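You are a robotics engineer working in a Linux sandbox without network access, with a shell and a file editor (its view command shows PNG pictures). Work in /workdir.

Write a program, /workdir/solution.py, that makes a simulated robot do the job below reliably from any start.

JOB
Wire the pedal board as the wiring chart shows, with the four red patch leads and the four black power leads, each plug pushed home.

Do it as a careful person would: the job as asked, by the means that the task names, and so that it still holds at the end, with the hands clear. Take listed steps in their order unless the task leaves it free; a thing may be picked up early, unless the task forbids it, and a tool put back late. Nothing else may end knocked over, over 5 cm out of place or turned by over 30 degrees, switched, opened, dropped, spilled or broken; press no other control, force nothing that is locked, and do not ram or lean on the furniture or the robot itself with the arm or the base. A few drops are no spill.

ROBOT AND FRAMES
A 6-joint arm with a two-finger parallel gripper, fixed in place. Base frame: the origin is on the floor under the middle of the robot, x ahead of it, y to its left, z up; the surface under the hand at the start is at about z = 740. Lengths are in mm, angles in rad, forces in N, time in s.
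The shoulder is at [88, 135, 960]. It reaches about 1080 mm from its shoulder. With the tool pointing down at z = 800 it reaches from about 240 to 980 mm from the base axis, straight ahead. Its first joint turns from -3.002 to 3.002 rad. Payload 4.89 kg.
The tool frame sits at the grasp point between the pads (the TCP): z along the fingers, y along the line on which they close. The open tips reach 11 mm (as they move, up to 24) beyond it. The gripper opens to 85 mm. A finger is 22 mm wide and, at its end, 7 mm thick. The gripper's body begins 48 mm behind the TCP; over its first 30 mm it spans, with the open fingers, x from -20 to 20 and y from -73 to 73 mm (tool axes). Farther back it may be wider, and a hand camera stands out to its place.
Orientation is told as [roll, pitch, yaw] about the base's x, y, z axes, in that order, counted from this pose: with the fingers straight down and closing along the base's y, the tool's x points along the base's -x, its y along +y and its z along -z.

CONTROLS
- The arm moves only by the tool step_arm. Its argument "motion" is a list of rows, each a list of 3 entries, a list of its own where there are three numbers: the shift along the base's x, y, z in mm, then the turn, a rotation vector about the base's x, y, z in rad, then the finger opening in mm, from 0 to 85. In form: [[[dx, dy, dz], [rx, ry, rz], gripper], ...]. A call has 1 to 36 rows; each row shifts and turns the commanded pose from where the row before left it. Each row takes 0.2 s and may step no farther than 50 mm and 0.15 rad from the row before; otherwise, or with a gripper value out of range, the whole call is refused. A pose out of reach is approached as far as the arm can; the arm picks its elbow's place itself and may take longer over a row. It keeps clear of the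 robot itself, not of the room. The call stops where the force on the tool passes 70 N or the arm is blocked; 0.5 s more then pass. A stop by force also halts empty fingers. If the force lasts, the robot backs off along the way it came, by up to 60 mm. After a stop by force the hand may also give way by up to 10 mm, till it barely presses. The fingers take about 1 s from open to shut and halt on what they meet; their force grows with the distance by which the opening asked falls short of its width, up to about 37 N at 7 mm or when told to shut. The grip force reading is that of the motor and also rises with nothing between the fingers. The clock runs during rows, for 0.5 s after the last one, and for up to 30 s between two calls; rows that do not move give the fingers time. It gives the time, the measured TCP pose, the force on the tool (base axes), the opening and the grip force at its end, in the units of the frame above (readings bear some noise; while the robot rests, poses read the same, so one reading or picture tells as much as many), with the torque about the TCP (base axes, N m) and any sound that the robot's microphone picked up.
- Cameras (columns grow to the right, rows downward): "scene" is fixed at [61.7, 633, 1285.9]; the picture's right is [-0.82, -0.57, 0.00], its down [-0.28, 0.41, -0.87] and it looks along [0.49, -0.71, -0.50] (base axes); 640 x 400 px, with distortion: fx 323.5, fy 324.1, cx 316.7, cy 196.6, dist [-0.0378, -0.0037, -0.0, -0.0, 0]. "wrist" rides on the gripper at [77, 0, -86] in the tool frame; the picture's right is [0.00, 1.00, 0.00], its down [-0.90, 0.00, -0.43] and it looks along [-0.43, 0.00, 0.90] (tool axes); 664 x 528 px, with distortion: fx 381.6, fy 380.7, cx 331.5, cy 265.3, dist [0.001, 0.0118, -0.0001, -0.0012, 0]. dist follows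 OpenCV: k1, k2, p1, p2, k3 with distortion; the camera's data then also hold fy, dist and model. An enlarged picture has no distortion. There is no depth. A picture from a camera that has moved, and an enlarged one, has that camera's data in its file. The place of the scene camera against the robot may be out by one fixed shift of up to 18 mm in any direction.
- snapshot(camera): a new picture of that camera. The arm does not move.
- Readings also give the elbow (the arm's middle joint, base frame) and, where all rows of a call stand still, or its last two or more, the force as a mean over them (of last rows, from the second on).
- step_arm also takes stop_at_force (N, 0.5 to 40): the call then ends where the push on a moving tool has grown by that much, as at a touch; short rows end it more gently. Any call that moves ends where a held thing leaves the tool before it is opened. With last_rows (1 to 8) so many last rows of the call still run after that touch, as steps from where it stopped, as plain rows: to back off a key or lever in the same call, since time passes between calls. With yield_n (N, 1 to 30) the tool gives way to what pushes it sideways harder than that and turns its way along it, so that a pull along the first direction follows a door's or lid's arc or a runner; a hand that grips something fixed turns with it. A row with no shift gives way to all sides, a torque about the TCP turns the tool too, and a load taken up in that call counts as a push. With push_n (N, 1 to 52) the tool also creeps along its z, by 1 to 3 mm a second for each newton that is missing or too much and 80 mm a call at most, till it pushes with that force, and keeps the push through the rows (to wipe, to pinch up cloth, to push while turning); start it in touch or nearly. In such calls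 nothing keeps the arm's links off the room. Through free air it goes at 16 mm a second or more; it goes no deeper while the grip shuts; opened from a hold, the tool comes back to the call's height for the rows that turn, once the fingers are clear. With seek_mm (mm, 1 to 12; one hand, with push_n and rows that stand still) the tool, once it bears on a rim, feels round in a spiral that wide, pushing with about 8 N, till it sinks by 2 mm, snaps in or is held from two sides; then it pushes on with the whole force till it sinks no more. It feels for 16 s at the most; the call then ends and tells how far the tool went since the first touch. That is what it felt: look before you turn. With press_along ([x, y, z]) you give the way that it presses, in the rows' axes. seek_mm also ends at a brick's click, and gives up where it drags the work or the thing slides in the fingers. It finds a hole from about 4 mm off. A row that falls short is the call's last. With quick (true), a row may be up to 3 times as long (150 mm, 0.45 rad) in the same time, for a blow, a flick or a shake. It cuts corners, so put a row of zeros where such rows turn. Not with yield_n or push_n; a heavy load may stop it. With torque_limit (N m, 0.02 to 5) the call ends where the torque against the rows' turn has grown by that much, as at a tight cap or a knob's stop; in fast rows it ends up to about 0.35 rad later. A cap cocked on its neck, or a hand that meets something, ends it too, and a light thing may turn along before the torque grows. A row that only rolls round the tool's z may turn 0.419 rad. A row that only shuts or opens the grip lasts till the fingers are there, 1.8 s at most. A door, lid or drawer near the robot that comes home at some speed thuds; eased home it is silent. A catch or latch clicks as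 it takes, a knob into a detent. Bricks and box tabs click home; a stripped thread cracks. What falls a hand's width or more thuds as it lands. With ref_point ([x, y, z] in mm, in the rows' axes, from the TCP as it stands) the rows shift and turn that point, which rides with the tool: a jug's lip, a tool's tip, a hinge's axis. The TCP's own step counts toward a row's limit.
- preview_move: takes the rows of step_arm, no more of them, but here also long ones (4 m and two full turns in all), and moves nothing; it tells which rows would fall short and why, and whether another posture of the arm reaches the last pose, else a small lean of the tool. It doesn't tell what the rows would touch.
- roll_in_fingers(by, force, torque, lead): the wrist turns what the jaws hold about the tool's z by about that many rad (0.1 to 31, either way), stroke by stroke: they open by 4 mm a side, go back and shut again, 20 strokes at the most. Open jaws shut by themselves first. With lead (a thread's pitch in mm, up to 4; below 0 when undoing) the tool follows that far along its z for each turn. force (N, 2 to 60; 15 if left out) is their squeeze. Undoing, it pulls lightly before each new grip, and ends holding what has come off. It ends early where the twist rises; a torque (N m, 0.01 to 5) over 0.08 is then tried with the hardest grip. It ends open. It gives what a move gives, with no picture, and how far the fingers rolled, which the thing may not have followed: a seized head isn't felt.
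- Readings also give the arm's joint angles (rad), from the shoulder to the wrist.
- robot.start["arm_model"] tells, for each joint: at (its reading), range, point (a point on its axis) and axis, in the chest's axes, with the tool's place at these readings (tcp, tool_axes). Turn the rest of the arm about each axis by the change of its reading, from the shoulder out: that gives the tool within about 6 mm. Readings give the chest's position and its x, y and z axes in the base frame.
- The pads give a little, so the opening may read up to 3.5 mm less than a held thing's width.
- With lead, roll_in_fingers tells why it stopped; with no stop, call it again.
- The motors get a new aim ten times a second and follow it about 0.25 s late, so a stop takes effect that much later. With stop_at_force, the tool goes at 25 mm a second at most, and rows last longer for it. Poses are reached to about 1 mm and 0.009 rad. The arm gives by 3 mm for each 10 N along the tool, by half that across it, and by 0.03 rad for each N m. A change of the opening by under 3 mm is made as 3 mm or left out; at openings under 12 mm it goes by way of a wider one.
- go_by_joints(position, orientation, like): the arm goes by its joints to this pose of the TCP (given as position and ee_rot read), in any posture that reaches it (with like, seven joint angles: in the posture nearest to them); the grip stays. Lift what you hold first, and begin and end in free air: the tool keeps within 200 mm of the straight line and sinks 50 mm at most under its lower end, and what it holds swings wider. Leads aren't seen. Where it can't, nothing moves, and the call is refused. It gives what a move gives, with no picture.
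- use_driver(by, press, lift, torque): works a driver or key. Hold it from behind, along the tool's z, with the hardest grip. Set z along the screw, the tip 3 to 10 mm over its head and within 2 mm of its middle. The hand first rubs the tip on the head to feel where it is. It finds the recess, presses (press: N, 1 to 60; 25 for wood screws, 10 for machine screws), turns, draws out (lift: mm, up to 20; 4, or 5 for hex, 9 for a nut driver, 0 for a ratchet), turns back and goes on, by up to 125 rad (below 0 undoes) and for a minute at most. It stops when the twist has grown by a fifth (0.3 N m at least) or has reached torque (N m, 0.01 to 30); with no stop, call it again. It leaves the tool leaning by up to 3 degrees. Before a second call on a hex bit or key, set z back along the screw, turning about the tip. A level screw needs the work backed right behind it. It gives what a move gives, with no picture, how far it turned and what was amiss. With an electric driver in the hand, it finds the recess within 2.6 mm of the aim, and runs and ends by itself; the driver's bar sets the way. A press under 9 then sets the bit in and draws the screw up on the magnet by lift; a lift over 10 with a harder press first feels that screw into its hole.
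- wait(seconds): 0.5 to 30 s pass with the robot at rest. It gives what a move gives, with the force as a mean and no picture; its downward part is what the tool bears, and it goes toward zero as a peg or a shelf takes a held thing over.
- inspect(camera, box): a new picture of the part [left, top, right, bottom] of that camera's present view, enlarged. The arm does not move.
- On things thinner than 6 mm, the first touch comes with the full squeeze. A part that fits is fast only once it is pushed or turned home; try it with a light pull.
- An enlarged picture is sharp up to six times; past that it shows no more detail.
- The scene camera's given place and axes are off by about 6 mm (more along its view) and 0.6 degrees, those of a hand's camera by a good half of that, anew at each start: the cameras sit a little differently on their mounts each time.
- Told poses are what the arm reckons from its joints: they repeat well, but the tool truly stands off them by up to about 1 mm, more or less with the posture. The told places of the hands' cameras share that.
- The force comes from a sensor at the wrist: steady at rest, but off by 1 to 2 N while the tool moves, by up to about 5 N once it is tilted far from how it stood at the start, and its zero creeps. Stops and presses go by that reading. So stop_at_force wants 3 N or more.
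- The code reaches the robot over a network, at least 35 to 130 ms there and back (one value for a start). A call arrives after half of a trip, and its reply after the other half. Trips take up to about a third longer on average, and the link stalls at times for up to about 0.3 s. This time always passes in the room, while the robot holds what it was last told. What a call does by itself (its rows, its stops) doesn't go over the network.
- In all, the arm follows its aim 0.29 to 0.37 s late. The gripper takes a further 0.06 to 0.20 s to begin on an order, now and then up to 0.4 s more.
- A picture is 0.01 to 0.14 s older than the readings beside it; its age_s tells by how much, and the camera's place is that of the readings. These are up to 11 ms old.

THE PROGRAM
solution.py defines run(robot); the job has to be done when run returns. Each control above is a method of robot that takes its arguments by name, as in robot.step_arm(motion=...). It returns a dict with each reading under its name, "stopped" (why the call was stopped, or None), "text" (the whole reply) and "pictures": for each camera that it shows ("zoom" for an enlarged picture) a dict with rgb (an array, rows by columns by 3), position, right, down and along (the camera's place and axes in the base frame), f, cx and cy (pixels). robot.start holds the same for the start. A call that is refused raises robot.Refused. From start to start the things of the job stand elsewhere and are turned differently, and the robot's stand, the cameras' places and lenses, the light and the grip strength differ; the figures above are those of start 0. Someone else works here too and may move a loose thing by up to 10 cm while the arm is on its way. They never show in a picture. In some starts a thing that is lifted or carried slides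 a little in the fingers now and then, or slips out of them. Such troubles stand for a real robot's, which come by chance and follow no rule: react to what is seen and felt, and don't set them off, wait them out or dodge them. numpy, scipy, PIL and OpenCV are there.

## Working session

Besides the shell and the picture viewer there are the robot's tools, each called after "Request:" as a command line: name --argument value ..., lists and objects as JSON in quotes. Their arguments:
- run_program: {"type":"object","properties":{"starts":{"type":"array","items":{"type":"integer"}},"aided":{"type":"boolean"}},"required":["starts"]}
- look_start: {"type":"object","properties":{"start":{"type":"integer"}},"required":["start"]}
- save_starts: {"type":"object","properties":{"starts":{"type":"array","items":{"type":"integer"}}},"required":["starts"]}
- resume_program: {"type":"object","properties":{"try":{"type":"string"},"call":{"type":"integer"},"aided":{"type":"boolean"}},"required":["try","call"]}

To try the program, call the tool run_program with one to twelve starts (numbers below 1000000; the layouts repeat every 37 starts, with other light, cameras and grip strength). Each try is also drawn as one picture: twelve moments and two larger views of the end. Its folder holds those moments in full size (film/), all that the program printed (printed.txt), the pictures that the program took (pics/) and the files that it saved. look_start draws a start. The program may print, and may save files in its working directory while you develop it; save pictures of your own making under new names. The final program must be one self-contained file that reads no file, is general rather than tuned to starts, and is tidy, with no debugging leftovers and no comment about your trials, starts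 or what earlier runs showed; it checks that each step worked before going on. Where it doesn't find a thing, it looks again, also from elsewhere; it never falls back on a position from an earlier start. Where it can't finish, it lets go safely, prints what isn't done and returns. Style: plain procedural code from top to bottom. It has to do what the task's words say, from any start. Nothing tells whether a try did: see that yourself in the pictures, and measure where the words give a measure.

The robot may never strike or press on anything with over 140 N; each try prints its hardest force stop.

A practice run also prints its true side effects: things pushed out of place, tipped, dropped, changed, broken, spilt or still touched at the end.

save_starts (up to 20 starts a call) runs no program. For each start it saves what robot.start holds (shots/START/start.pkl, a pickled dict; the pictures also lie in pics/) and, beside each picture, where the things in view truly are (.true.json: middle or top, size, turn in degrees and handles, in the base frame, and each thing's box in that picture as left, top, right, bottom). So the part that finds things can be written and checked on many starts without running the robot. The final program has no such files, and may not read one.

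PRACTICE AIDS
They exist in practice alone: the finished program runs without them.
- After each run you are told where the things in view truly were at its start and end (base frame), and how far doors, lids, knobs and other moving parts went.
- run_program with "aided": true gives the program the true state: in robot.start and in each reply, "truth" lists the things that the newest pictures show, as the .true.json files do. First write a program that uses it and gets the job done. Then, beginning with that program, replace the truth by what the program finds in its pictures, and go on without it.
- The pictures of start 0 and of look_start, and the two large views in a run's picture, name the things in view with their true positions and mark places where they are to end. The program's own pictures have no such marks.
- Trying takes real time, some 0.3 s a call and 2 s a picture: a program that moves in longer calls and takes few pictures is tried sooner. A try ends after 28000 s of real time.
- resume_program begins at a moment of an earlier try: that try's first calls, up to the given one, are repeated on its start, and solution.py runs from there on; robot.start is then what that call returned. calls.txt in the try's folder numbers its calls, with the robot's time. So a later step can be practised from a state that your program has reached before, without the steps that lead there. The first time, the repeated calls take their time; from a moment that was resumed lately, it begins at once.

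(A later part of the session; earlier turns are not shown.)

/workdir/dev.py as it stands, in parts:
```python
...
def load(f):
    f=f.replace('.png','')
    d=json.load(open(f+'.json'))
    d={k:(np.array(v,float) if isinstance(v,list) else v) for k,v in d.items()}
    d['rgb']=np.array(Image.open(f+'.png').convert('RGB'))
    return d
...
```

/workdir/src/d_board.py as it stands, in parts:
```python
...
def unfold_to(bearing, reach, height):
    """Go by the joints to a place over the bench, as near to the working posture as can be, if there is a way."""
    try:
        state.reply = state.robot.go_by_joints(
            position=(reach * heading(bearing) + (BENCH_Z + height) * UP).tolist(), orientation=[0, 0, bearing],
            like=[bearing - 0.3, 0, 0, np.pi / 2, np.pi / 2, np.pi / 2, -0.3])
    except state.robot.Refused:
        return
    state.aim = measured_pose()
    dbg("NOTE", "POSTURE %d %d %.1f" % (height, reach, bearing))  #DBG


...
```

Request:
run_program --starts '[27,28,29,30,31,32,33,34,35,36]'

```text
start 27: the program ran to its end; ended at 892 s after 469 calls; force stops 0; side effects: none; picture: runs/044_start27/film.png
truly, at the start (base frame, mm): red patch lead middle [548.0, -593.0, 743.0]; red patch plug middle [630.0, -656.0, 747.0], turned -116.0 degrees; red patch plug middle [648.0, -619.0, 747.0], turned -116.0 degrees; black power lead middle [475.0, -486.0, 742.0]; black power plug middle [569.0, -501.0, 746.0], turned -85.0 degrees; black power plug middle [573.0, -455.0, 746.0], turned -83.0 degrees; black power lead middle [590.0, -489.0, 742.0]; black power plug middle [688.0, -474.0, 746.0], turned -69.0 degrees; black power plug middle [673.0, -435.0, 746.0], turned -69.0 degrees; red patch lead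 middle [577.0, -371.0, 743.0]; red patch plug middle [679.0, -388.0, 747.0], turned -88.0 degrees; red patch plug middle [678.0, -346.0, 747.0], turned -88.0 degrees; black power lead middle [564.0, -283.0, 742.0]; black power plug middle [662.0, -301.0, 746.0], turned -88.0 degrees; black power plug middle [661.0, -259.0, 746.0], turned -88.0 degrees; red patch lead middle [562.0, -197.0, 743.0]
truly, at the end (base frame, mm): red patch lead middle [655.0, -549.0, 764.0]; red patch plug middle [756.0, -570.0, 775.0], turned -89.0 degrees; red patch plug middle [755.0, -528.0, 775.0], turned -89.0 degrees; black power lead middle [653.0, -443.0, 759.0]; black power plug middle [747.0, -497.0, 775.0], turned -89.0 degrees; black power plug middle [746.0, -396.0, 775.0], turned -89.0 degrees; black power lead middle [661.0, -513.0, 757.0]; black power plug middle [748.0, -601.0, 775.0], turned -91.0 degrees; black power plug middle [746.0, -426.0, 775.0], turned -89.0 degrees; red patch lead middle [663.0, -381.0, 762.0]; red patch plug middle [755.0, -466.0, 775.0], turned -90.0 degrees; red patch plug middle [753.0, -296.0, 775.0], turned -89.0 degrees; black power lead middle [659.0, -249.0, 758.0]; black power plug middle [745.0, -336.0, 775.0], turned -90.0 degrees; black power plug middle [743.0, -161.0, 775.0], turned -89.0 degrees; red patch lead middle [651.0, -216.0, 765.0]
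All eight leads are wired as the chart shows, each plug home.

start 28: the program ran to its end; ended at 961 s after 487 calls; force stops 0; side effects: none; picture: runs/044_start28/film.png
truly, at the start (base frame, mm): red patch lead middle [482.0, -714.0, 743.0]; red patch plug middle [574.0, -763.0, 747.0], turned -107.0 degrees; red patch plug middle [586.0, -723.0, 747.0], turned -107.0 degrees; black power lead middle [511.0, -628.0, 742.0]; black power plug middle [608.0, -645.0, 746.0], turned -88.0 degrees; black power plug middle [607.0, -603.0, 746.0], turned -88.0 degrees; black power lead middle [515.0, -553.0, 742.0]; black power plug middle [612.0, -574.0, 746.0], turned -90.0 degrees; black power plug middle [612.0, -532.0, 746.0], turned -90.0 degrees; red patch lead middle [484.0, -492.0, 743.0]; red patch plug middle [587.0, -497.0, 747.0], turned -82.0 degrees; red patch plug middle [581.0, -456.0, 747.0], turned -80.0 degrees; black power lead middle [522.0, -428.0, 742.0]; black power plug middle [620.0, -412.0, 746.0], turned -69.0 degrees; black power plug middle [605.0, -373.0, 746.0], turned -69.0 degrees; red patch lead middle [471.0, -284.0, 743.0]
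truly, at the end (base frame, mm): red patch lead middle [570.0, -691.0, 761.0]; red patch plug middle [669.0, -711.0, 775.0], turned -92.0 degrees; red patch plug middle [671.0, -669.0, 775.0], turned -93.0 degrees; black power lead middle [575.0, -595.0, 758.0]; black power plug middle [664.0, -638.0, 775.0], turned -93.0 degrees; black power plug middle [669.0, -537.0, 775.0], turned -90.0 degrees; black power lead middle [580.0, -639.0, 765.0]; black power plug middle [660.0, -741.0, 775.0], turned -93.0 degrees; black power plug middle [667.0, -566.0, 775.0], turned -94.0 degrees; red patch lead middle [587.0, -519.0, 764.0]; red patch plug middle [674.0, -607.0, 775.0], turned -93.0 degrees; red patch plug middle [682.0, -437.0, 775.0], turned -92.0 degrees; black power lead middle [585.0, -445.0, 757.0]; black power plug middle [670.0, -507.0, 775.0], turned -93.0 degrees; black power plug middle [675.0, -406.0, 775.0], turned -93.0 degrees; red patch lead middle [584.0, -350.0, 764.0]
All eight leads are wired as the chart shows, each plug home.

start 29: the program ran to its end; ended at 864 s after 434 calls; force stops 0; side effects: none; picture: runs/044_start29/film.png
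truly, at the start (base frame, mm): red patch lead middle [512.0, -794.0, 743.0]; red patch plug middle [615.0, -779.0, 747.0], turned -70.0 degrees; red patch plug middle [601.0, -740.0, 747.0], turned -71.0 degrees; black power lead middle [434.0, -562.0, 743.0]; black power plug middle [528.0, -593.0, 746.0], turned -93.0 degrees; black power plug middle [533.0, -549.0, 746.0], turned -95.0 degrees; black power lead middle [537.0, -587.0, 742.0]; black power plug middle [636.0, -578.0, 746.0], turned -72.0 degrees; black power plug middle [622.0, -539.0, 746.0], turned -73.0 degrees; red patch lead middle [487.0, -489.0, 743.0]; red patch plug middle [591.0, -496.0, 747.0], turned -82.0 degrees; red patch plug middle [585.0, -454.0, 747.0], turned -82.0 degrees; black power lead middle [476.0, -404.0, 742.0]; black power plug middle [575.0, -418.0, 746.0], turned -86.0 degrees; black power plug middle [571.0, -376.0, 746.0], turned -86.0 degrees; red patch lead middle [491.0, -338.0, 743.0]
truly, at the end (base frame, mm): red patch lead middle [572.0, -641.0, 764.0]; red patch plug middle [673.0, -663.0, 775.0], turned -91.0 degrees; red patch plug middle [673.0, -621.0, 775.0], turned -91.0 degrees; black power lead middle [572.0, -536.0, 759.0]; black power plug middle [665.0, -590.0, 775.0], turned -91.0 degrees; black power plug middle [667.0, -489.0, 775.0], turned -90.0 degrees; black power lead middle [580.0, -606.0, 758.0]; black power plug middle [664.0, -694.0, 775.0], turned -91.0 degrees; black power plug middle [666.0, -520.0, 775.0], turned -90.0 degrees; red patch lead middle [584.0, -473.0, 763.0]; red patch plug middle [674.0, -559.0, 775.0], turned -91.0 degrees; red patch plug middle [676.0, -390.0, 775.0], turned -90.0 degrees; black power lead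 middle [574.0, -406.0, 758.0]; black power plug middle [667.0, -459.0, 775.0], turned -91.0 degrees; black power plug middle [668.0, -358.0, 775.0], turned -90.0 degrees; red patch lead middle [576.0, -306.0, 764.0]
All eight leads are wired as the chart shows, each plug home.

start 30: the program ran to its end; ended at 814 s after 415 calls; force stops 0; side effects: none; picture: runs/044_start30/film.png
truly, at the start (base frame, mm): red patch lead middle [510.0, -802.0, 743.0]; red patch plug middle [613.0, -790.0, 747.0], turned -72.0 degrees; red patch plug middle [600.0, -750.0, 747.0], turned -72.0 degrees; black power lead middle [464.0, -679.0, 742.0]; black power plug middle [556.0, -642.0, 746.0], turned -56.0 degrees; black power plug middle [532.0, -607.0, 746.0], turned -56.0 degrees; black power lead middle [549.0, -587.0, 742.0]; black power plug middle [633.0, -645.0, 746.0], turned -92.0 degrees; black power plug middle [634.0, -603.0, 746.0], turned -92.0 degrees; red patch lead middle [499.0, -454.0, 743.0]; red patch plug middle [598.0, -484.0, 747.0], turned -95.0 degrees; red patch plug middle [602.0, -443.0, 747.0], turned -96.0 degrees; black power lead middle [515.0, -389.0, 742.0]; black power plug middle [612.0, -410.0, 746.0], turned -90.0 degrees; black power plug middle [612.0, -368.0, 746.0], turned -90.0 degrees; red patch lead middle [485.0, -336.0, 744.0]
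truly, at the end (base frame, mm): red patch lead middle [587.0, -637.0, 765.0]; red patch plug middle [688.0, -660.0, 775.0], turned -91.0 degrees; red patch plug middle [688.0, -618.0, 775.0], turned -90.0 degrees; black power lead middle [594.0, -602.0, 761.0]; black power plug middle [680.0, -691.0, 775.0], turned -91.0 degrees; black power plug middle [681.0, -516.0, 775.0], turned -90.0 degrees; black power lead middle [592.0, -515.0, 762.0]; black power plug middle [680.0, -587.0, 775.0], turned -91.0 degrees; black power plug middle [681.0, -486.0, 775.0], turned -90.0 degrees; red patch lead middle [599.0, -471.0, 762.0]; red patch plug middle [689.0, -556.0, 775.0], turned -91.0 degrees; red patch plug middle [690.0, -386.0, 775.0], turned -90.0 degrees; black power lead middle [589.0, -404.0, 757.0]; black power plug middle [681.0, -456.0, 775.0], turned -91.0 degrees; black power plug middle [682.0, -355.0, 775.0], turned -90.0 degrees; red patch lead middle [590.0, -303.0, 764.0]
All eight leads are wired as the chart shows, each plug home.

start 31: the program ran to its end; ended at 871 s after 443 calls; force stops 0; side effects: none; picture: runs/044_start31/film.png
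truly, at the start (base frame, mm): red patch lead middle [464.0, -730.0, 743.0]; red patch plug middle [565.0, -753.0, 747.0], turned -91.0 degrees; red patch plug middle [566.0, -711.0, 747.0], turned -91.0 degrees; black power lead middle [444.0, -616.0, 744.0]; black power plug middle [540.0, -639.0, 746.0], turned -95.0 degrees; black power plug middle [540.0, -615.0, 746.0], turned -100.0 degrees; black power lead middle [524.0, -606.0, 742.0]; black power plug middle [623.0, -606.0, 746.0], turned -77.0 degrees; black power plug middle [615.0, -564.0, 746.0], turned -78.0 degrees; red patch lead middle [475.0, -494.0, 743.0]; red patch plug middle [579.0, -499.0, 747.0], turned -81.0 degrees; red patch plug middle [572.0, -458.0, 747.0], turned -81.0 degrees; black power lead middle [481.0, -362.0, 742.0]; black power plug middle [568.0, -410.0, 746.0], turned -108.0 degrees; black power plug middle [579.0, -370.0, 746.0], turned -102.0 degrees; red patch lead middle [481.0, -303.0, 743.0]
truly, at the end (base frame, mm): red patch lead middle [562.0, -685.0, 762.0]; red patch plug middle [662.0, -707.0, 775.0], turned -90.0 degrees; red patch plug middle [662.0, -665.0, 775.0], turned -90.0 degrees; black power lead middle [561.0, -581.0, 759.0]; black power plug middle [654.0, -634.0, 775.0], turned -90.0 degrees; black power plug middle [655.0, -533.0, 775.0], turned -90.0 degrees; black power lead middle [568.0, -650.0, 764.0]; black power plug middle [654.0, -738.0, 775.0], turned -91.0 degrees; black power plug middle [655.0, -563.0, 775.0], turned -90.0 degrees; red patch lead middle [573.0, -517.0, 762.0]; red patch plug middle [663.0, -602.0, 775.0], turned -91.0 degrees; red patch plug middle [663.0, -433.0, 775.0], turned -90.0 degrees; black power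 lead middle [562.0, -453.0, 759.0]; black power plug middle [655.0, -503.0, 775.0], turned -91.0 degrees; black power plug middle [655.0, -402.0, 775.0], turned -90.0 degrees; red patch lead middle [563.0, -350.0, 764.0]
All eight leads are wired as the chart shows, each plug home.

start 32: the program ran to its end; ended at 813 s after 423 calls; force stops 0; side effects: none; picture: runs/044_start32/film.png
truly, at the start (base frame, mm): red patch lead middle [475.0, -676.0, 745.0]; red patch plug middle [550.0, -747.0, 747.0], turned -123.0 degrees; red patch plug middle [570.0, -716.0, 747.0], turned -123.0 degrees; black power lead middle [496.0, -648.0, 742.0]; black power plug middle [594.0, -659.0, 746.0], turned -83.0 degrees; black power plug middle [590.0, -617.0, 746.0], turned -84.0 degrees; black power lead middle [486.0, -553.0, 742.0]; black power plug middle [581.0, -581.0, 746.0], turned -94.0 degrees; black power plug middle [584.0, -539.0, 746.0], turned -94.0 degrees; red patch lead middle [505.0, -491.0, 743.0]; red patch plug middle [608.0, -497.0, 747.0], turned -81.0 degrees; red patch plug middle [602.0, -455.0, 747.0], turned -81.0 degrees; black power lead middle [506.0, -350.0, 742.0]; black power plug middle [586.0, -408.0, 746.0], turned -114.0 degrees; black power plug middle [602.0, -370.0, 746.0], turned -113.0 degrees; red patch lead middle [463.0, -303.0, 744.0]
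truly, at the end (base frame, mm): red patch lead middle [582.0, -671.0, 765.0]; red patch plug middle [683.0, -689.0, 775.0], turned -88.0 degrees; red patch plug middle [682.0, -647.0, 775.0], turned -88.0 degrees; black power lead middle [582.0, -585.0, 760.0]; black power plug middle [673.0, -616.0, 775.0], turned -88.0 degrees; black power plug middle [669.0, -515.0, 775.0], turned -88.0 degrees; black power lead middle [588.0, -625.0, 762.0]; black power plug middle [676.0, -720.0, 775.0], turned -89.0 degrees; black power plug middle [670.0, -545.0, 775.0], turned -88.0 degrees; red patch lead middle [587.0, -501.0, 762.0]; red patch plug middle [680.0, -585.0, 775.0], turned -89.0 degrees; red patch plug middle [674.0, -415.0, 775.0], turned -87.0 degrees; black power lead middle [573.0, -439.0, 759.0]; black power plug middle [668.0, -485.0, 775.0], turned -88.0 degrees; black power plug middle [665.0, -384.0, 775.0], turned -88.0 degrees; red patch lead middle [571.0, -336.0, 764.0]
All eight leads are wired as the chart shows, each plug home.

start 33: the program ran to its end; ended at 935 s after 477 calls; force stops 0; side effects: none; picture: runs/044_start33/film.png
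truly, at the start (base frame, mm): red patch lead middle [488.0, -714.0, 743.0]; red patch plug middle [587.0, -747.0, 747.0], turned -97.0 degrees; red patch plug middle [592.0, -705.0, 747.0], turned -97.0 degrees; black power lead middle [462.0, -647.0, 742.0]; black power plug middle [561.0, -665.0, 746.0], turned -87.0 degrees; black power plug middle [558.0, -630.0, 746.0], turned -91.0 degrees; black power lead middle [537.0, -626.0, 743.0]; black power plug middle [636.0, -618.0, 746.0], turned -71.0 degrees; black power plug middle [623.0, -578.0, 746.0], turned -74.0 degrees; red patch lead middle [522.0, -464.0, 743.0]; red patch plug middle [621.0, -497.0, 747.0], turned -97.0 degrees; red patch plug middle [626.0, -456.0, 747.0], turned -97.0 degrees; black power lead middle [504.0, -395.0, 742.0]; black power plug middle [600.0, -419.0, 746.0], turned -92.0 degrees; black power plug middle [601.0, -377.0, 746.0], turned -92.0 degrees; red patch lead middle [492.0, -303.0, 743.0]
truly, at the end (base frame, mm): red patch lead middle [593.0, -653.0, 765.0]; red patch plug middle [694.0, -672.0, 775.0], turned -88.0 degrees; red patch plug middle [693.0, -630.0, 775.0], turned -88.0 degrees; black power lead middle [590.0, -563.0, 762.0]; black power plug middle [684.0, -599.0, 775.0], turned -88.0 degrees; black power plug middle [680.0, -499.0, 775.0], turned -87.0 degrees; black power lead middle [602.0, -602.0, 762.0]; black power plug middle [687.0, -702.0, 775.0], turned -90.0 degrees; black power plug middle [681.0, -528.0, 775.0], turned -88.0 degrees; red patch lead middle [598.0, -485.0, 763.0]; red patch plug middle [691.0, -568.0, 775.0], turned -89.0 degrees; red patch plug middle [686.0, -398.0, 775.0], turned -88.0 degrees; black power lead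 middle [585.0, -419.0, 758.0]; black power plug middle [680.0, -468.0, 775.0], turned -89.0 degrees; black power plug middle [677.0, -367.0, 775.0], turned -88.0 degrees; red patch lead middle [583.0, -319.0, 764.0]
All eight leads are wired as the chart shows, each plug home.

start 34: the program ran to its end; ended at 847 s after 422 calls; force stops 0; side effects: none; picture: runs/044_start34/film.png
truly, at the start (base frame, mm): red patch lead middle [523.0, -689.0, 744.0]; red patch plug middle [610.0, -744.0, 747.0], turned -111.0 degrees; red patch plug middle [625.0, -705.0, 747.0], turned -109.0 degrees; black power lead middle [518.0, -620.0, 742.0]; black power plug middle [615.0, -606.0, 746.0], turned -74.0 degrees; black power plug middle [602.0, -567.0, 746.0], turned -69.0 degrees; black power lead middle [491.0, -498.0, 742.0]; black power plug middle [588.0, -518.0, 746.0], turned -90.0 degrees; black power plug middle [588.0, -476.0, 746.0], turned -90.0 degrees; red patch lead middle [514.0, -404.0, 743.0]; red patch plug middle [610.0, -442.0, 747.0], turned -100.0 degrees; red patch plug middle [618.0, -401.0, 747.0], turned -100.0 degrees; black power lead middle [515.0, -339.0, 742.0]; black power plug middle [612.0, -360.0, 746.0], turned -90.0 degrees; black power plug middle [612.0, -318.0, 746.0], turned -90.0 degrees; red patch lead middle [523.0, -272.0, 743.0]
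truly, at the end (base frame, mm): red patch lead middle [585.0, -623.0, 764.0]; red patch plug middle [686.0, -644.0, 775.0], turned -90.0 degrees; red patch plug middle [685.0, -602.0, 775.0], turned -90.0 degrees; black power lead middle [592.0, -587.0, 759.0]; black power plug middle [677.0, -675.0, 775.0], turned -90.0 degrees; black power plug middle [677.0, -500.0, 775.0], turned -89.0 degrees; black power lead middle [584.0, -521.0, 758.0]; black power plug middle [677.0, -571.0, 775.0], turned -90.0 degrees; black power plug middle [677.0, -470.0, 775.0], turned -89.0 degrees; red patch lead middle [594.0, -456.0, 763.0]; red patch plug middle [685.0, -540.0, 775.0], turned -91.0 degrees; red patch plug middle [685.0, -370.0, 775.0], turned -89.0 degrees; black power lead middle [583.0, -391.0, 759.0]; black power plug middle [677.0, -440.0, 775.0], turned -90.0 degrees; black power plug middle [676.0, -339.0, 775.0], turned -90.0 degrees; red patch lead middle [584.0, -288.0, 764.0]
All eight leads are wired as the chart shows, each plug home.

start 35: the program ran to its end; ended at 865 s after 431 calls; force stops 0; side effects: none; picture: runs/044_start35/film.png
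truly, at the start (base frame, mm): red patch lead middle [485.0, -659.0, 743.0]; red patch plug middle [572.0, -715.0, 747.0], turned -111.0 degrees; red patch plug middle [587.0, -676.0, 747.0], turned -111.0 degrees; black power lead middle [469.0, -596.0, 742.0]; black power plug middle [566.0, -615.0, 746.0], turned -90.0 degrees; black power plug middle [566.0, -574.0, 746.0], turned -89.0 degrees; black power lead middle [481.0, -533.0, 742.0]; black power plug middle [579.0, -520.0, 746.0], turned -70.0 degrees; black power plug middle [565.0, -481.0, 746.0], turned -70.0 degrees; red patch lead middle [469.0, -425.0, 743.0]; red patch plug middle [571.0, -445.0, 747.0], turned -89.0 degrees; red patch plug middle [570.0, -403.0, 747.0], turned -89.0 degrees; black power lead middle [493.0, -328.0, 742.0]; black power plug middle [585.0, -367.0, 746.0], turned -101.0 degrees; black power plug middle [592.0, -326.0, 746.0], turned -101.0 degrees; red patch lead middle [499.0, -259.0, 743.0]
truly, at the end (base frame, mm): red patch lead middle [577.0, -590.0, 764.0]; red patch plug middle [678.0, -608.0, 775.0], turned -88.0 degrees; red patch plug middle [677.0, -566.0, 775.0], turned -88.0 degrees; black power lead middle [582.0, -552.0, 761.0]; black power plug middle [671.0, -639.0, 775.0], turned -89.0 degrees; black power plug middle [666.0, -464.0, 775.0], turned -88.0 degrees; black power lead middle [573.0, -488.0, 758.0]; black power plug middle [668.0, -535.0, 775.0], turned -88.0 degrees; black power plug middle [665.0, -435.0, 775.0], turned -88.0 degrees; red patch lead middle [582.0, -421.0, 763.0]; red patch plug middle [675.0, -504.0, 775.0], turned -89.0 degrees; red patch plug middle [670.0, -334.0, 775.0], turned -88.0 degrees; black power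 lead middle [569.0, -357.0, 758.0]; black power plug middle [664.0, -404.0, 775.0], turned -88.0 degrees; black power plug middle [661.0, -304.0, 775.0], turned -88.0 degrees; red patch lead middle [567.0, -254.0, 764.0]
All eight leads are wired as the chart shows, each plug home.

start 36: the program ran to its end; ended at 839 s after 427 calls; force stops 0; side effects: none; picture: runs/044_start36/film.png
truly, at the start (base frame, mm): red patch lead middle [406.0, -693.0, 743.0]; red patch plug middle [509.0, -712.0, 747.0], turned -89.0 degrees; red patch plug middle [507.0, -668.0, 747.0], turned -87.0 degrees; black power lead middle [512.0, -673.0, 742.0]; black power plug middle [610.0, -685.0, 746.0], turned -84.0 degrees; black power plug middle [606.0, -643.0, 746.0], turned -84.0 degrees; black power lead middle [509.0, -539.0, 742.0]; black power plug middle [602.0, -574.0, 746.0], turned -98.0 degrees; black power plug middle [608.0, -532.0, 746.0], turned -98.0 degrees; red patch lead middle [493.0, -452.0, 743.0]; red patch plug middle [592.0, -484.0, 747.0], turned -96.0 degrees; red patch plug middle [596.0, -442.0, 747.0], turned -96.0 degrees; black power lead middle [482.0, -390.0, 742.0]; black power plug middle [580.0, -406.0, 746.0], turned -87.0 degrees; black power plug middle [578.0, -364.0, 746.0], turned -87.0 degrees; red patch lead middle [481.0, -301.0, 743.0]
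truly, at the end (base frame, mm): red patch lead middle [574.0, -641.0, 764.0]; red patch plug middle [674.0, -668.0, 775.0], turned -93.0 degrees; red patch plug middle [676.0, -626.0, 775.0], turned -93.0 degrees; black power lead middle [582.0, -608.0, 761.0]; black power plug middle [664.0, -698.0, 775.0], turned -93.0 degrees; black power plug middle [672.0, -524.0, 775.0], turned -91.0 degrees; black power lead middle [578.0, -539.0, 758.0]; black power plug middle [669.0, -594.0, 775.0], turned -93.0 degrees; black power plug middle [673.0, -494.0, 775.0], turned -93.0 degrees; red patch lead middle [592.0, -475.0, 763.0]; red patch plug middle [678.0, -563.0, 775.0], turned -93.0 degrees; red patch plug middle [686.0, -394.0, 775.0], turned -92.0 degrees; black power lead middle [584.0, -407.0, 758.0]; black power plug middle [675.0, -463.0, 775.0], turned -93.0 degrees; black power plug middle [679.0, -363.0, 775.0], turned -93.0 degrees; red patch lead middle [589.0, -305.0, 764.0]
All eight leads are wired as the chart shows, each plug home.
```

```bash
cd /workdir && cmp solution.py /tmp/solution_043.py && cmp solution.py runs/044_start27/solution.py && echo same; ls runs/044_start27/film; ls runs/044_start27/pics | grep png | tail -22 | tr '\n' ' '; echo; tail -32 runs/044_start27/calls.txt | tr '\n' ';'
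```

```text
same
00_0s.png
01_39s.png
02_78s.png
03_103s.png
04_152s.png
05_216s.png
06_302s.png
07_417s.png
08_578s.png
09_679s.png
10_794s.png
11_892s.png
482_zoom.png 484_zoom.png 494_wrist.png 496_wrist.png 497_zoom.png 498_zoom.png 500_zoom.png 501_zoom.png 503_zoom.png 504_zoom.png 505_zoom.png 508_zoom.png 509_zoom.png 510_zoom.png 512_zoom.png 513_zoom.png 515_zoom.png 516_zoom.png 518_zoom.png 519_zoom.png 520_zoom.png 522_zoom.png 
438 863.7 s step_arm;439 868.5 s step_arm;440 870.8 s step_arm;441 870.9 s snapshot;442 872.2 s step_arm;443 872.3 s snapshot;444 872.5 s inspect;445 872.6 s inspect;446 876.6 s step_arm;447 876.8 s inspect;448 876.9 s inspect;449 878.6 s step_arm;450 878.8 s inspect;451 878.9 s inspect;452 879.1 s inspect;453 880.9 s step_arm;454 881.1 s inspect;455 881.3 s inspect;456 881.5 s inspect;457 883.0 s step_arm;458 883.1 s inspect;459 883.3 s inspect;460 884.9 s step_arm;461 885.0 s inspect;462 885.2 s inspect;463 886.7 s step_arm;464 886.8 s inspect;465 887.0 s inspect;466 887.2 s inspect;467 888.7 s step_arm;468 888.9 s inspect;469 891.8 s step_arm;
```

View /workdir/runs/044_start28/film.png

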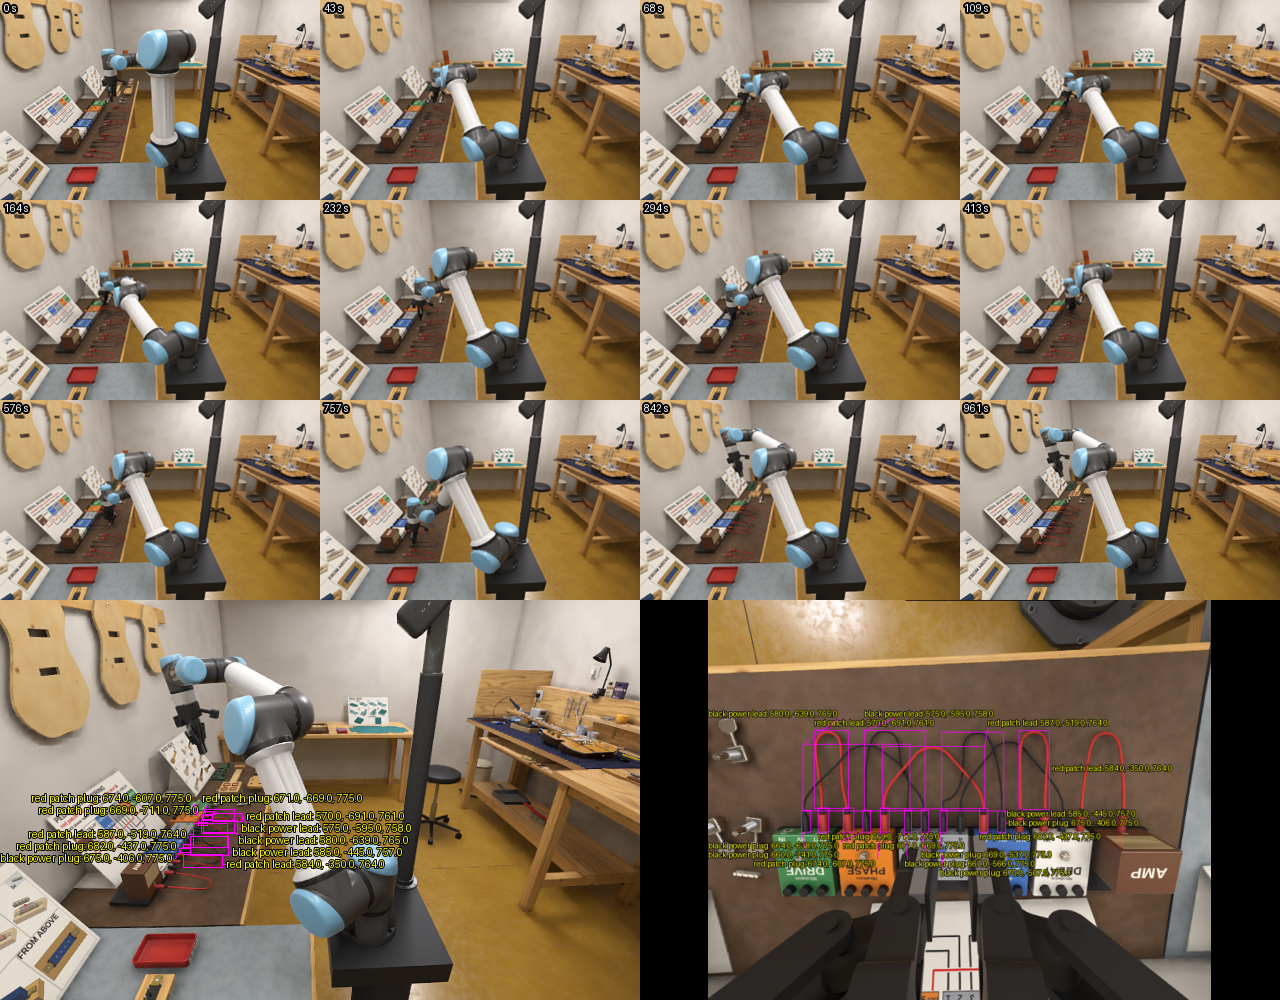

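```bash
cd /workdir && python - <<'EOF'
import glob,json
from PIL import Image,ImageDraw,ImageOps
import numpy as np
tops=[];seats=[]
for s in range(27,37):
    z=sorted(glob.glob('runs/044_start%d/pics/*_zoom.png'%s))
    a,b=(Image.open(f).convert('RGB') for f in z[-18:-16])
    k=a.width/400
    W=Image.new('RGB',(int(664*k),a.height));W.paste(b,(int(264*k),0));W.paste(a.crop((0,0,int(332*k),a.height)),(0,0))
    W=W.crop([int(v*k) for v in (80,150,620,315)]).rotate(180).resize((900,275),Image.LANCZOS)
    W=W.point(lambda v:int(255*(v/255)**.7));ImageDraw.Draw(W).text((4,260),str(s),fill=(0,255,255));tops.append(W)
    row=[]
    for f in z[-16:]:
        im=Image.open(f).convert('RGB');w,h=im.size
        row.append(im.crop((int(w*.25),int(h*.1),int(w*.75),int(h*.98))).rotate(180).resize((112,156),Image.LANCZOS).point(lambda v:int(255*(v/255)**.7)))
    seats.append(row[::-1])
M=Image.new('RGB',(1800,275*5))
for i,t in enumerate(tops):M.paste(t,(900*(i%2),275*(i//2)))
M.save('/tmp/tops.png')
M=Image.new('RGB',(112*16,158*10))
for i,r in enumerate(seats):
    for j,t in enumerate(r):M.paste(t,(112*j,158*i))
    ImageDraw.Draw(M).text((3,158*i+143),str(27+i),fill=(0,255,255))
M.save('/tmp/seats.png')
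EOF
```

```text
(no output)
```

View /tmp/tops.png

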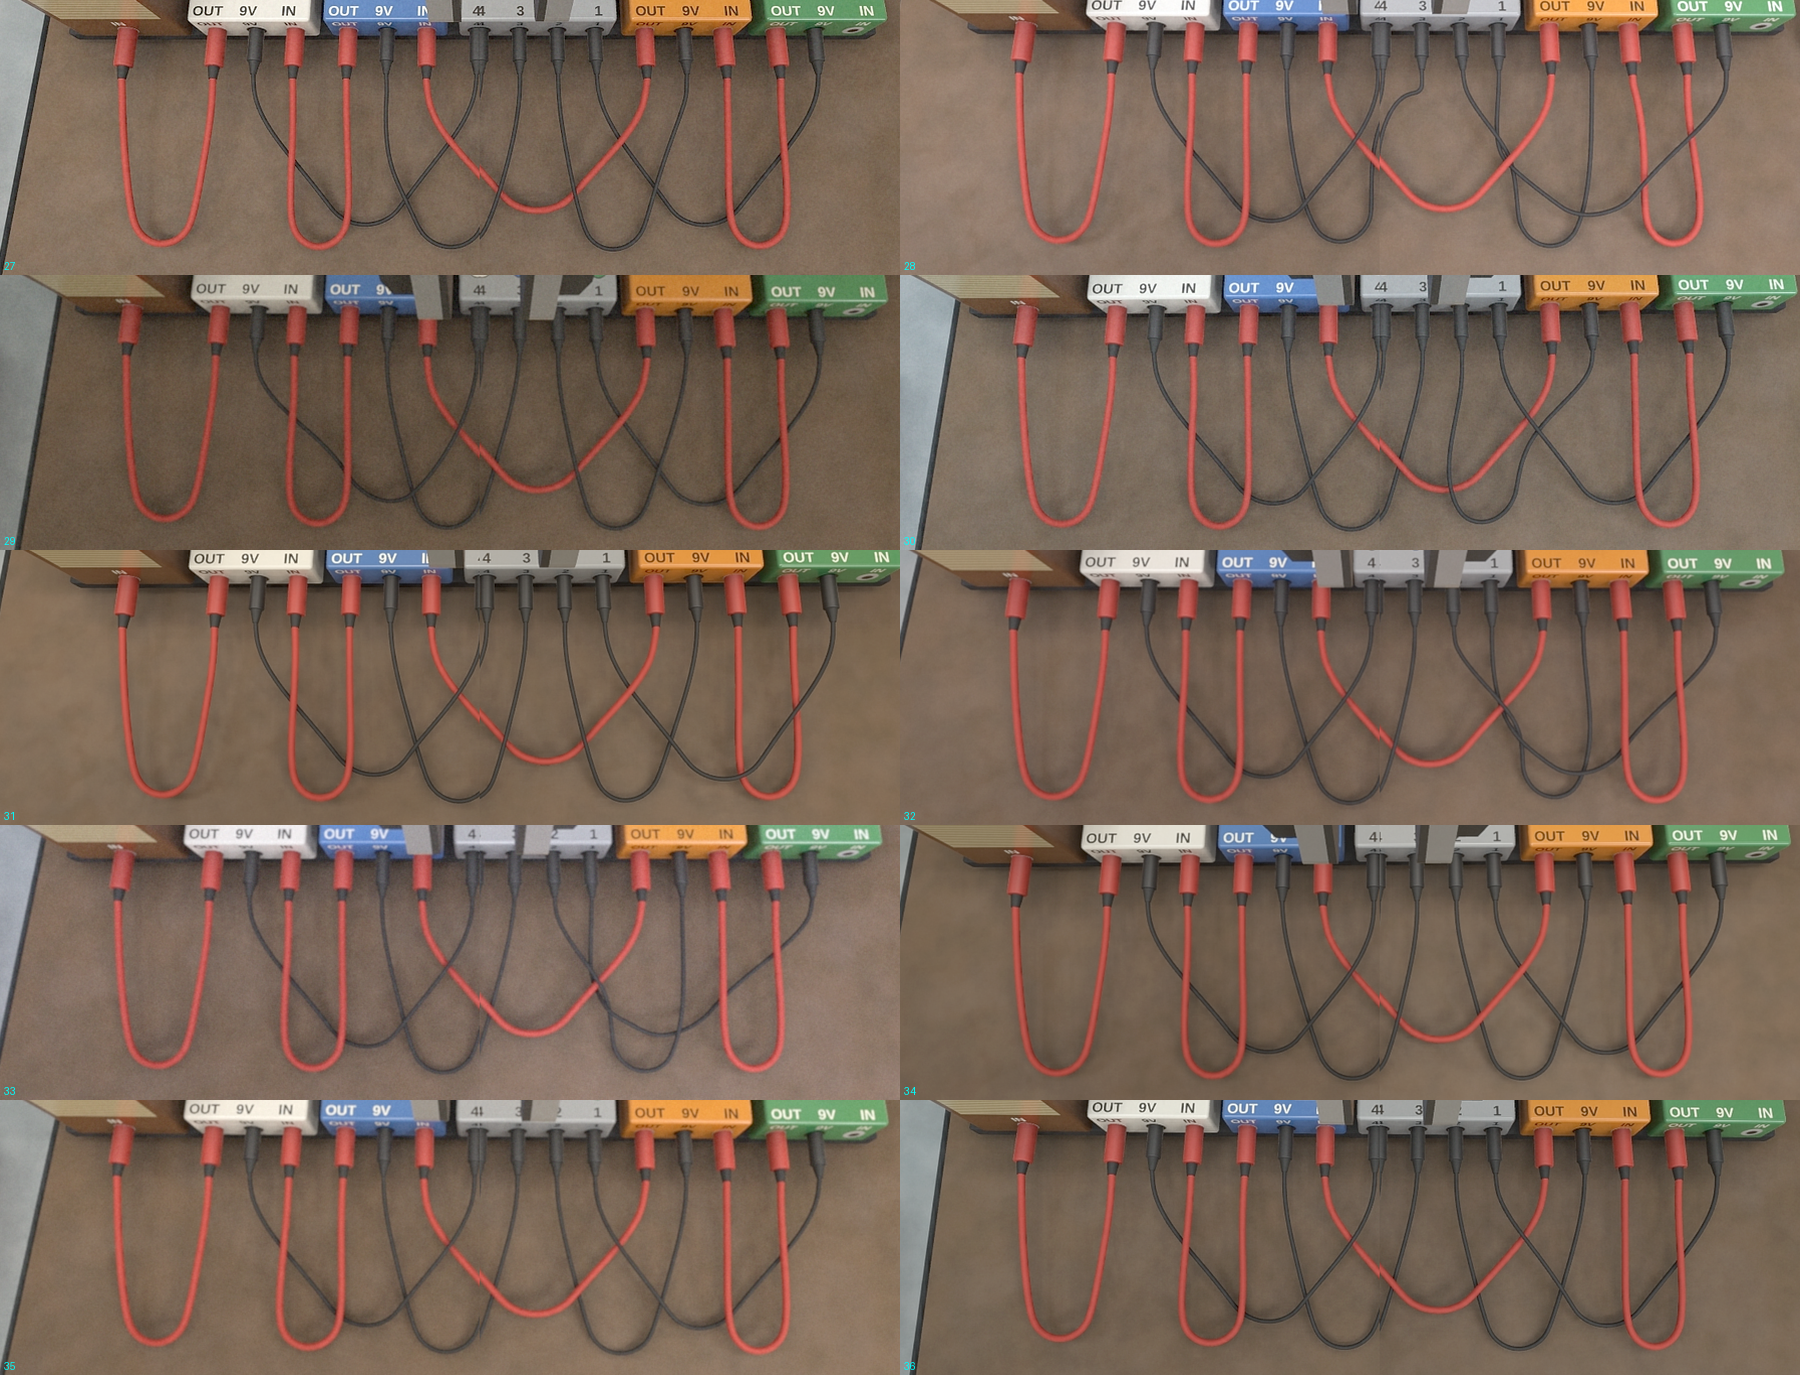

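View /tmp/seats.png

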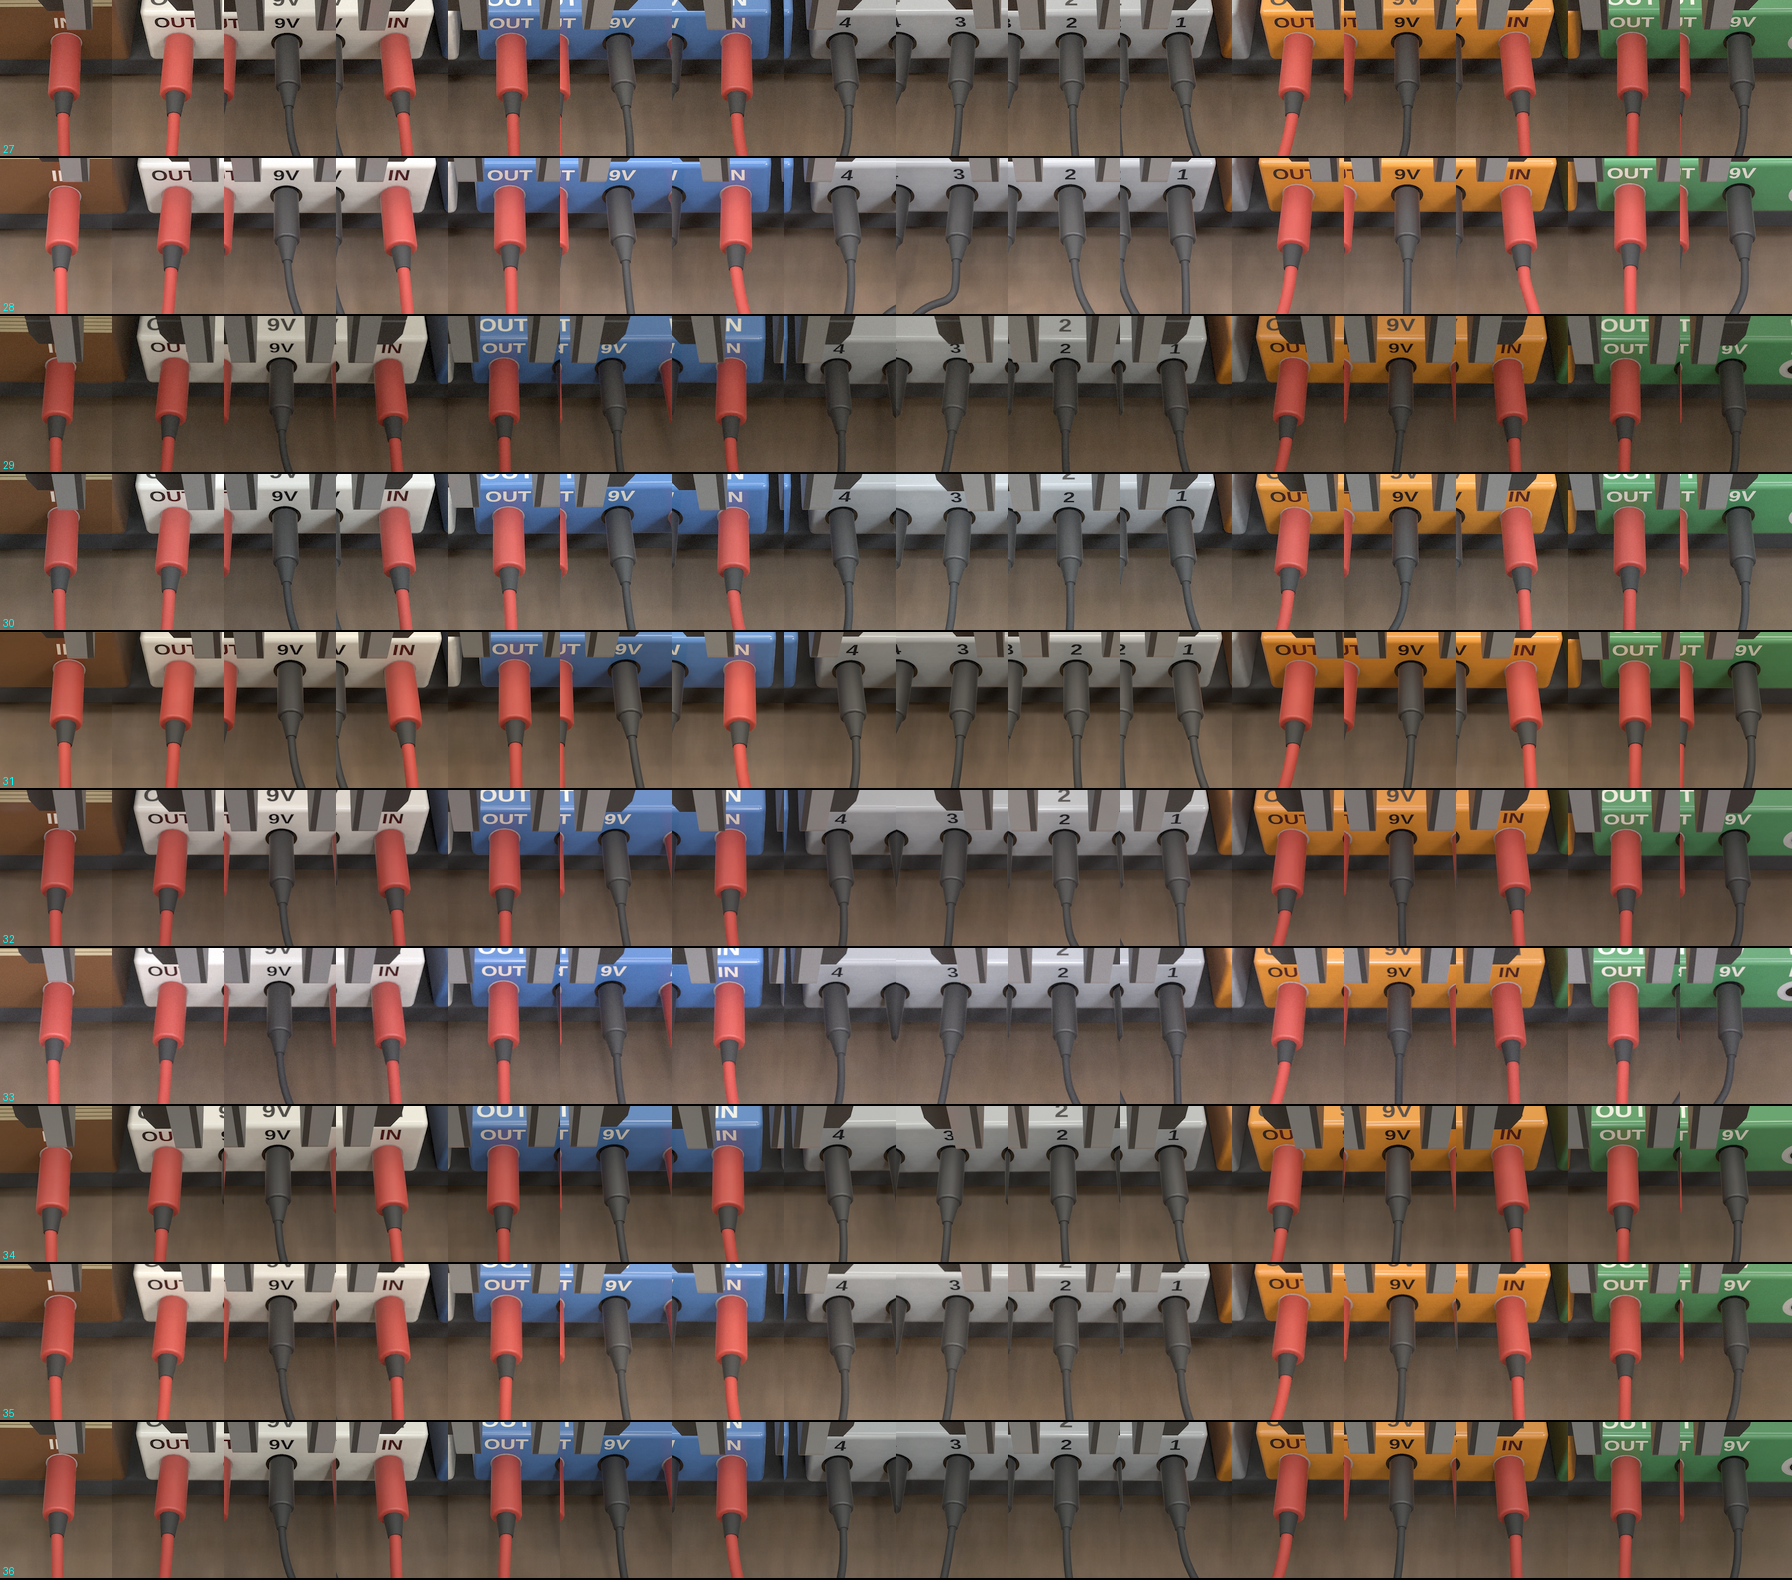

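```bash
cd /workdir && python - <<'EOF'
import glob,json,numpy as np,cv2
from PIL import Image,ImageDraw
# true PHASE OUT / CHORUS IN plug middles at the end
P={27:(755,-466,753,-296),28:(674,-607,682,-437),29:(674,-559,676,-390),30:(689,-556,690,-386),31:(663,-602,663,-433),32:(680,-585,674,-415),33:(691,-568,686,-398),34:(685,-540,685,-370),35:(675,-504,670,-334),36:(678,-563,686,-394)}
print(json.load(open('runs/044_start27/pics/000_wrist.json')).keys())
tiles=[]
for s,(x0,y0,x1,y1) in P.items():
    l=np.array([x1-x0,y1-y0,0.]);l/=np.linalg.norm(l);a=np.array([l[1],-l[0],0]);o=np.array([(x0+x1)/2,(y0+y1)/2,740.])+3*a
    u,v=np.meshgrid(np.linspace(330,-270,440),np.linspace(330,-20,257))
    pts=o+u[...,None]*l+(150+v[...,None]*.64)*a+v[...,None]*.77*np.array([0,0,1.])
    best=None
    for f in sorted(glob.glob('runs/044_start%d/pics/*.json'%s))[:14]:
        if 'zoom' in f: continue
        c=json.load(open(f));R=np.array([c['right'],c['down'],c['along']]).T;q=(pts-c['position'])@R
        px=q[...,:2]/np.maximum(q[...,2:],1)*c['f']+[c['cx'],c['cy']]
        im=cv2.imread(f[:-4]+'png');ok=(px>0).all(2)&(px<im.shape[1::-1]).all(2)
        if 'scene' in f: best=cv2.remap(im,px.astype('f'),None,cv2.INTER_CUBIC)
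    cv2.putText(best,str(s),(3,15),0,.5,(255,255,0));tiles.append(best)
    calls=[x.split()[3] for x in open('runs/044_start%d/calls.txt'%s)]
    t=' '.join(calls);print(s,'surveys',t.count('snapshot inspect inspect'),'inspects',t.count('inspect'),'joints',t.count('go_by'))
tiles+=[0*tiles[0]]*2
cv2.imwrite('/tmp/charts.png',np.vstack([np.hstack(tiles[i:i+3]) for i in range(0,12,3)]))
EOF
```

```text
dict_keys(['position', 'right', 'down', 'along', 'f', 'cx', 'cy', 'fy', 'dist', 'model', 'age_s'])
27 surveys 19 inspects 104 joints 0
28 surveys 21 inspects 98 joints 0
29 surveys 18 inspects 86 joints 0
30 surveys 17 inspects 82 joints 0
31 surveys 19 inspects 90 joints 0
32 surveys 17 inspects 84 joints 0
33 surveys 20 inspects 94 joints 0
34 surveys 17 inspects 82 joints 0
35 surveys 18 inspects 86 joints 0
36 surveys 17 inspects 82 joints 0
```

View /tmp/charts.png

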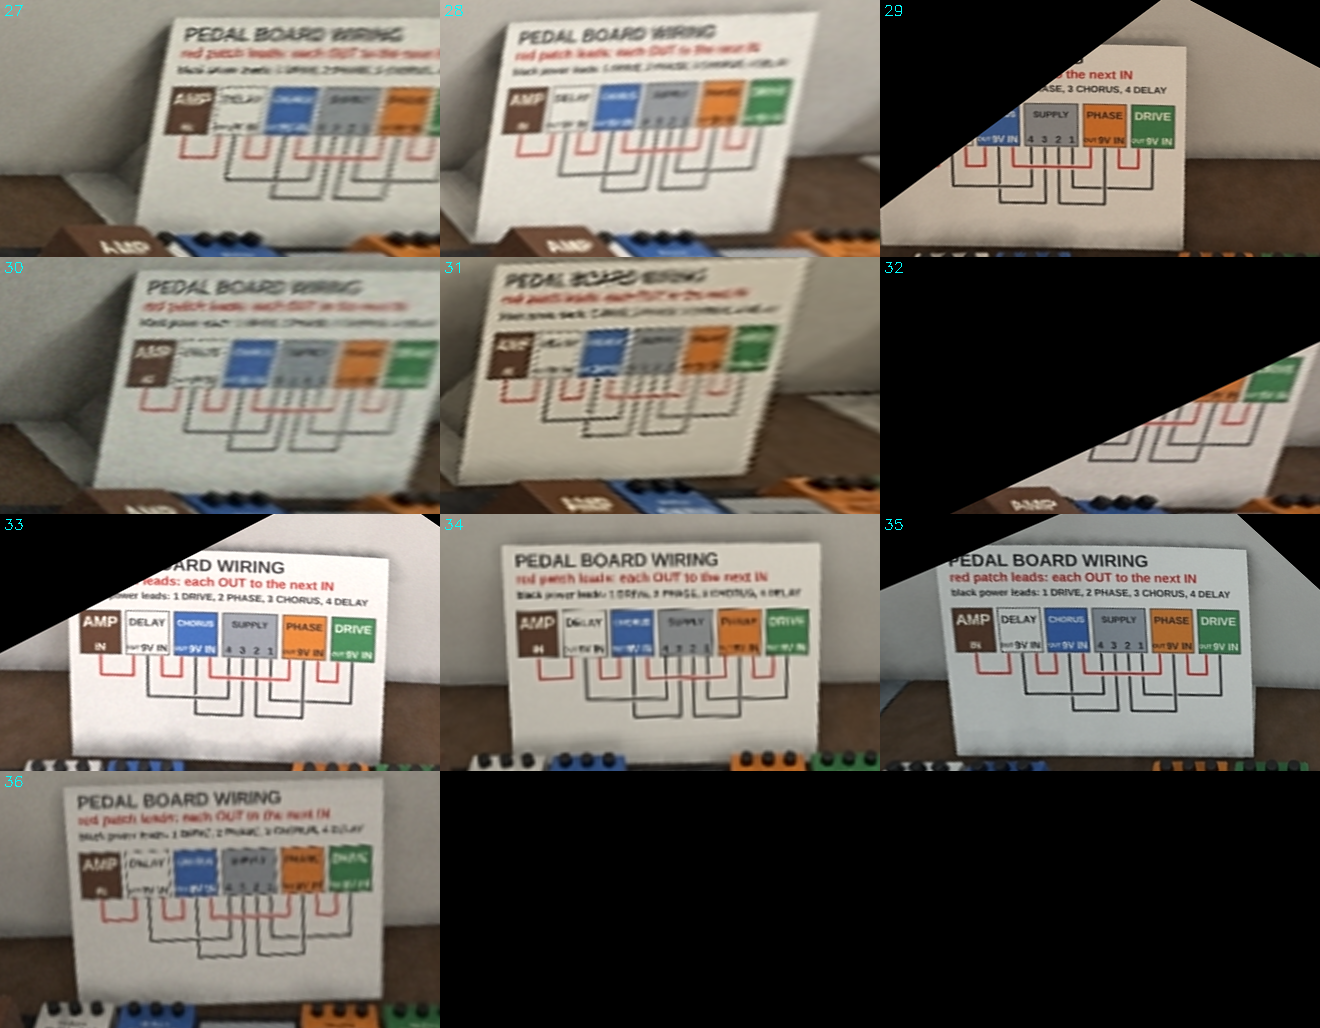

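```bash
cd /workdir && python - <<'EOF'
import glob
from PIL import Image,ImageDraw
M=Image.new('RGB',(1440,2*220+4*127))
for i,s in enumerate((520,525,533,541)):
    z=sorted(glob.glob('runs/043_start%d/pics/*_zoom.png'%s))
    a,b=(Image.open(f).convert('RGB') for f in z[-18:-16]);k=a.width/400
    W=Image.new('RGB',(int(664*k),a.height));W.paste(b,(int(264*k),0));W.paste(a.crop((0,0,int(332*k),a.height)),(0,0))
    W=W.crop([int(v*k) for v in (80,150,620,315)]).rotate(180).resize((720,220),Image.LANCZOS)
    ImageDraw.Draw(W).text((4,205),str(s),fill=(0,255,255));M.paste(W,(720*(i%2),220*(i//2)))
    for j,f in enumerate(z[-16:][::-1]):
        im=Image.open(f).convert('RGB');w,h=im.size
        M.paste(im.crop((int(w*.25),int(h*.1),int(w*.75),int(h*.98))).rotate(180).resize((90,125),Image.LANCZOS),(90*j,442+127*i))
    t=' '.join(x.split()[3] for x in open('runs/043_start%d/calls.txt'%s));print(s,'surveys',t.count('snapshot inspect inspect'))
M.point(lambda v:int(255*(v/255)**.7)).save('/tmp/four.png')
EOF
cmp solution.py runs/044_start36/solution.py && echo "solution.py is the validated file"
```

```text
520 surveys 17
525 surveys 17
533 surveys 17
541 surveys 18
solution.py is the validated file
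```

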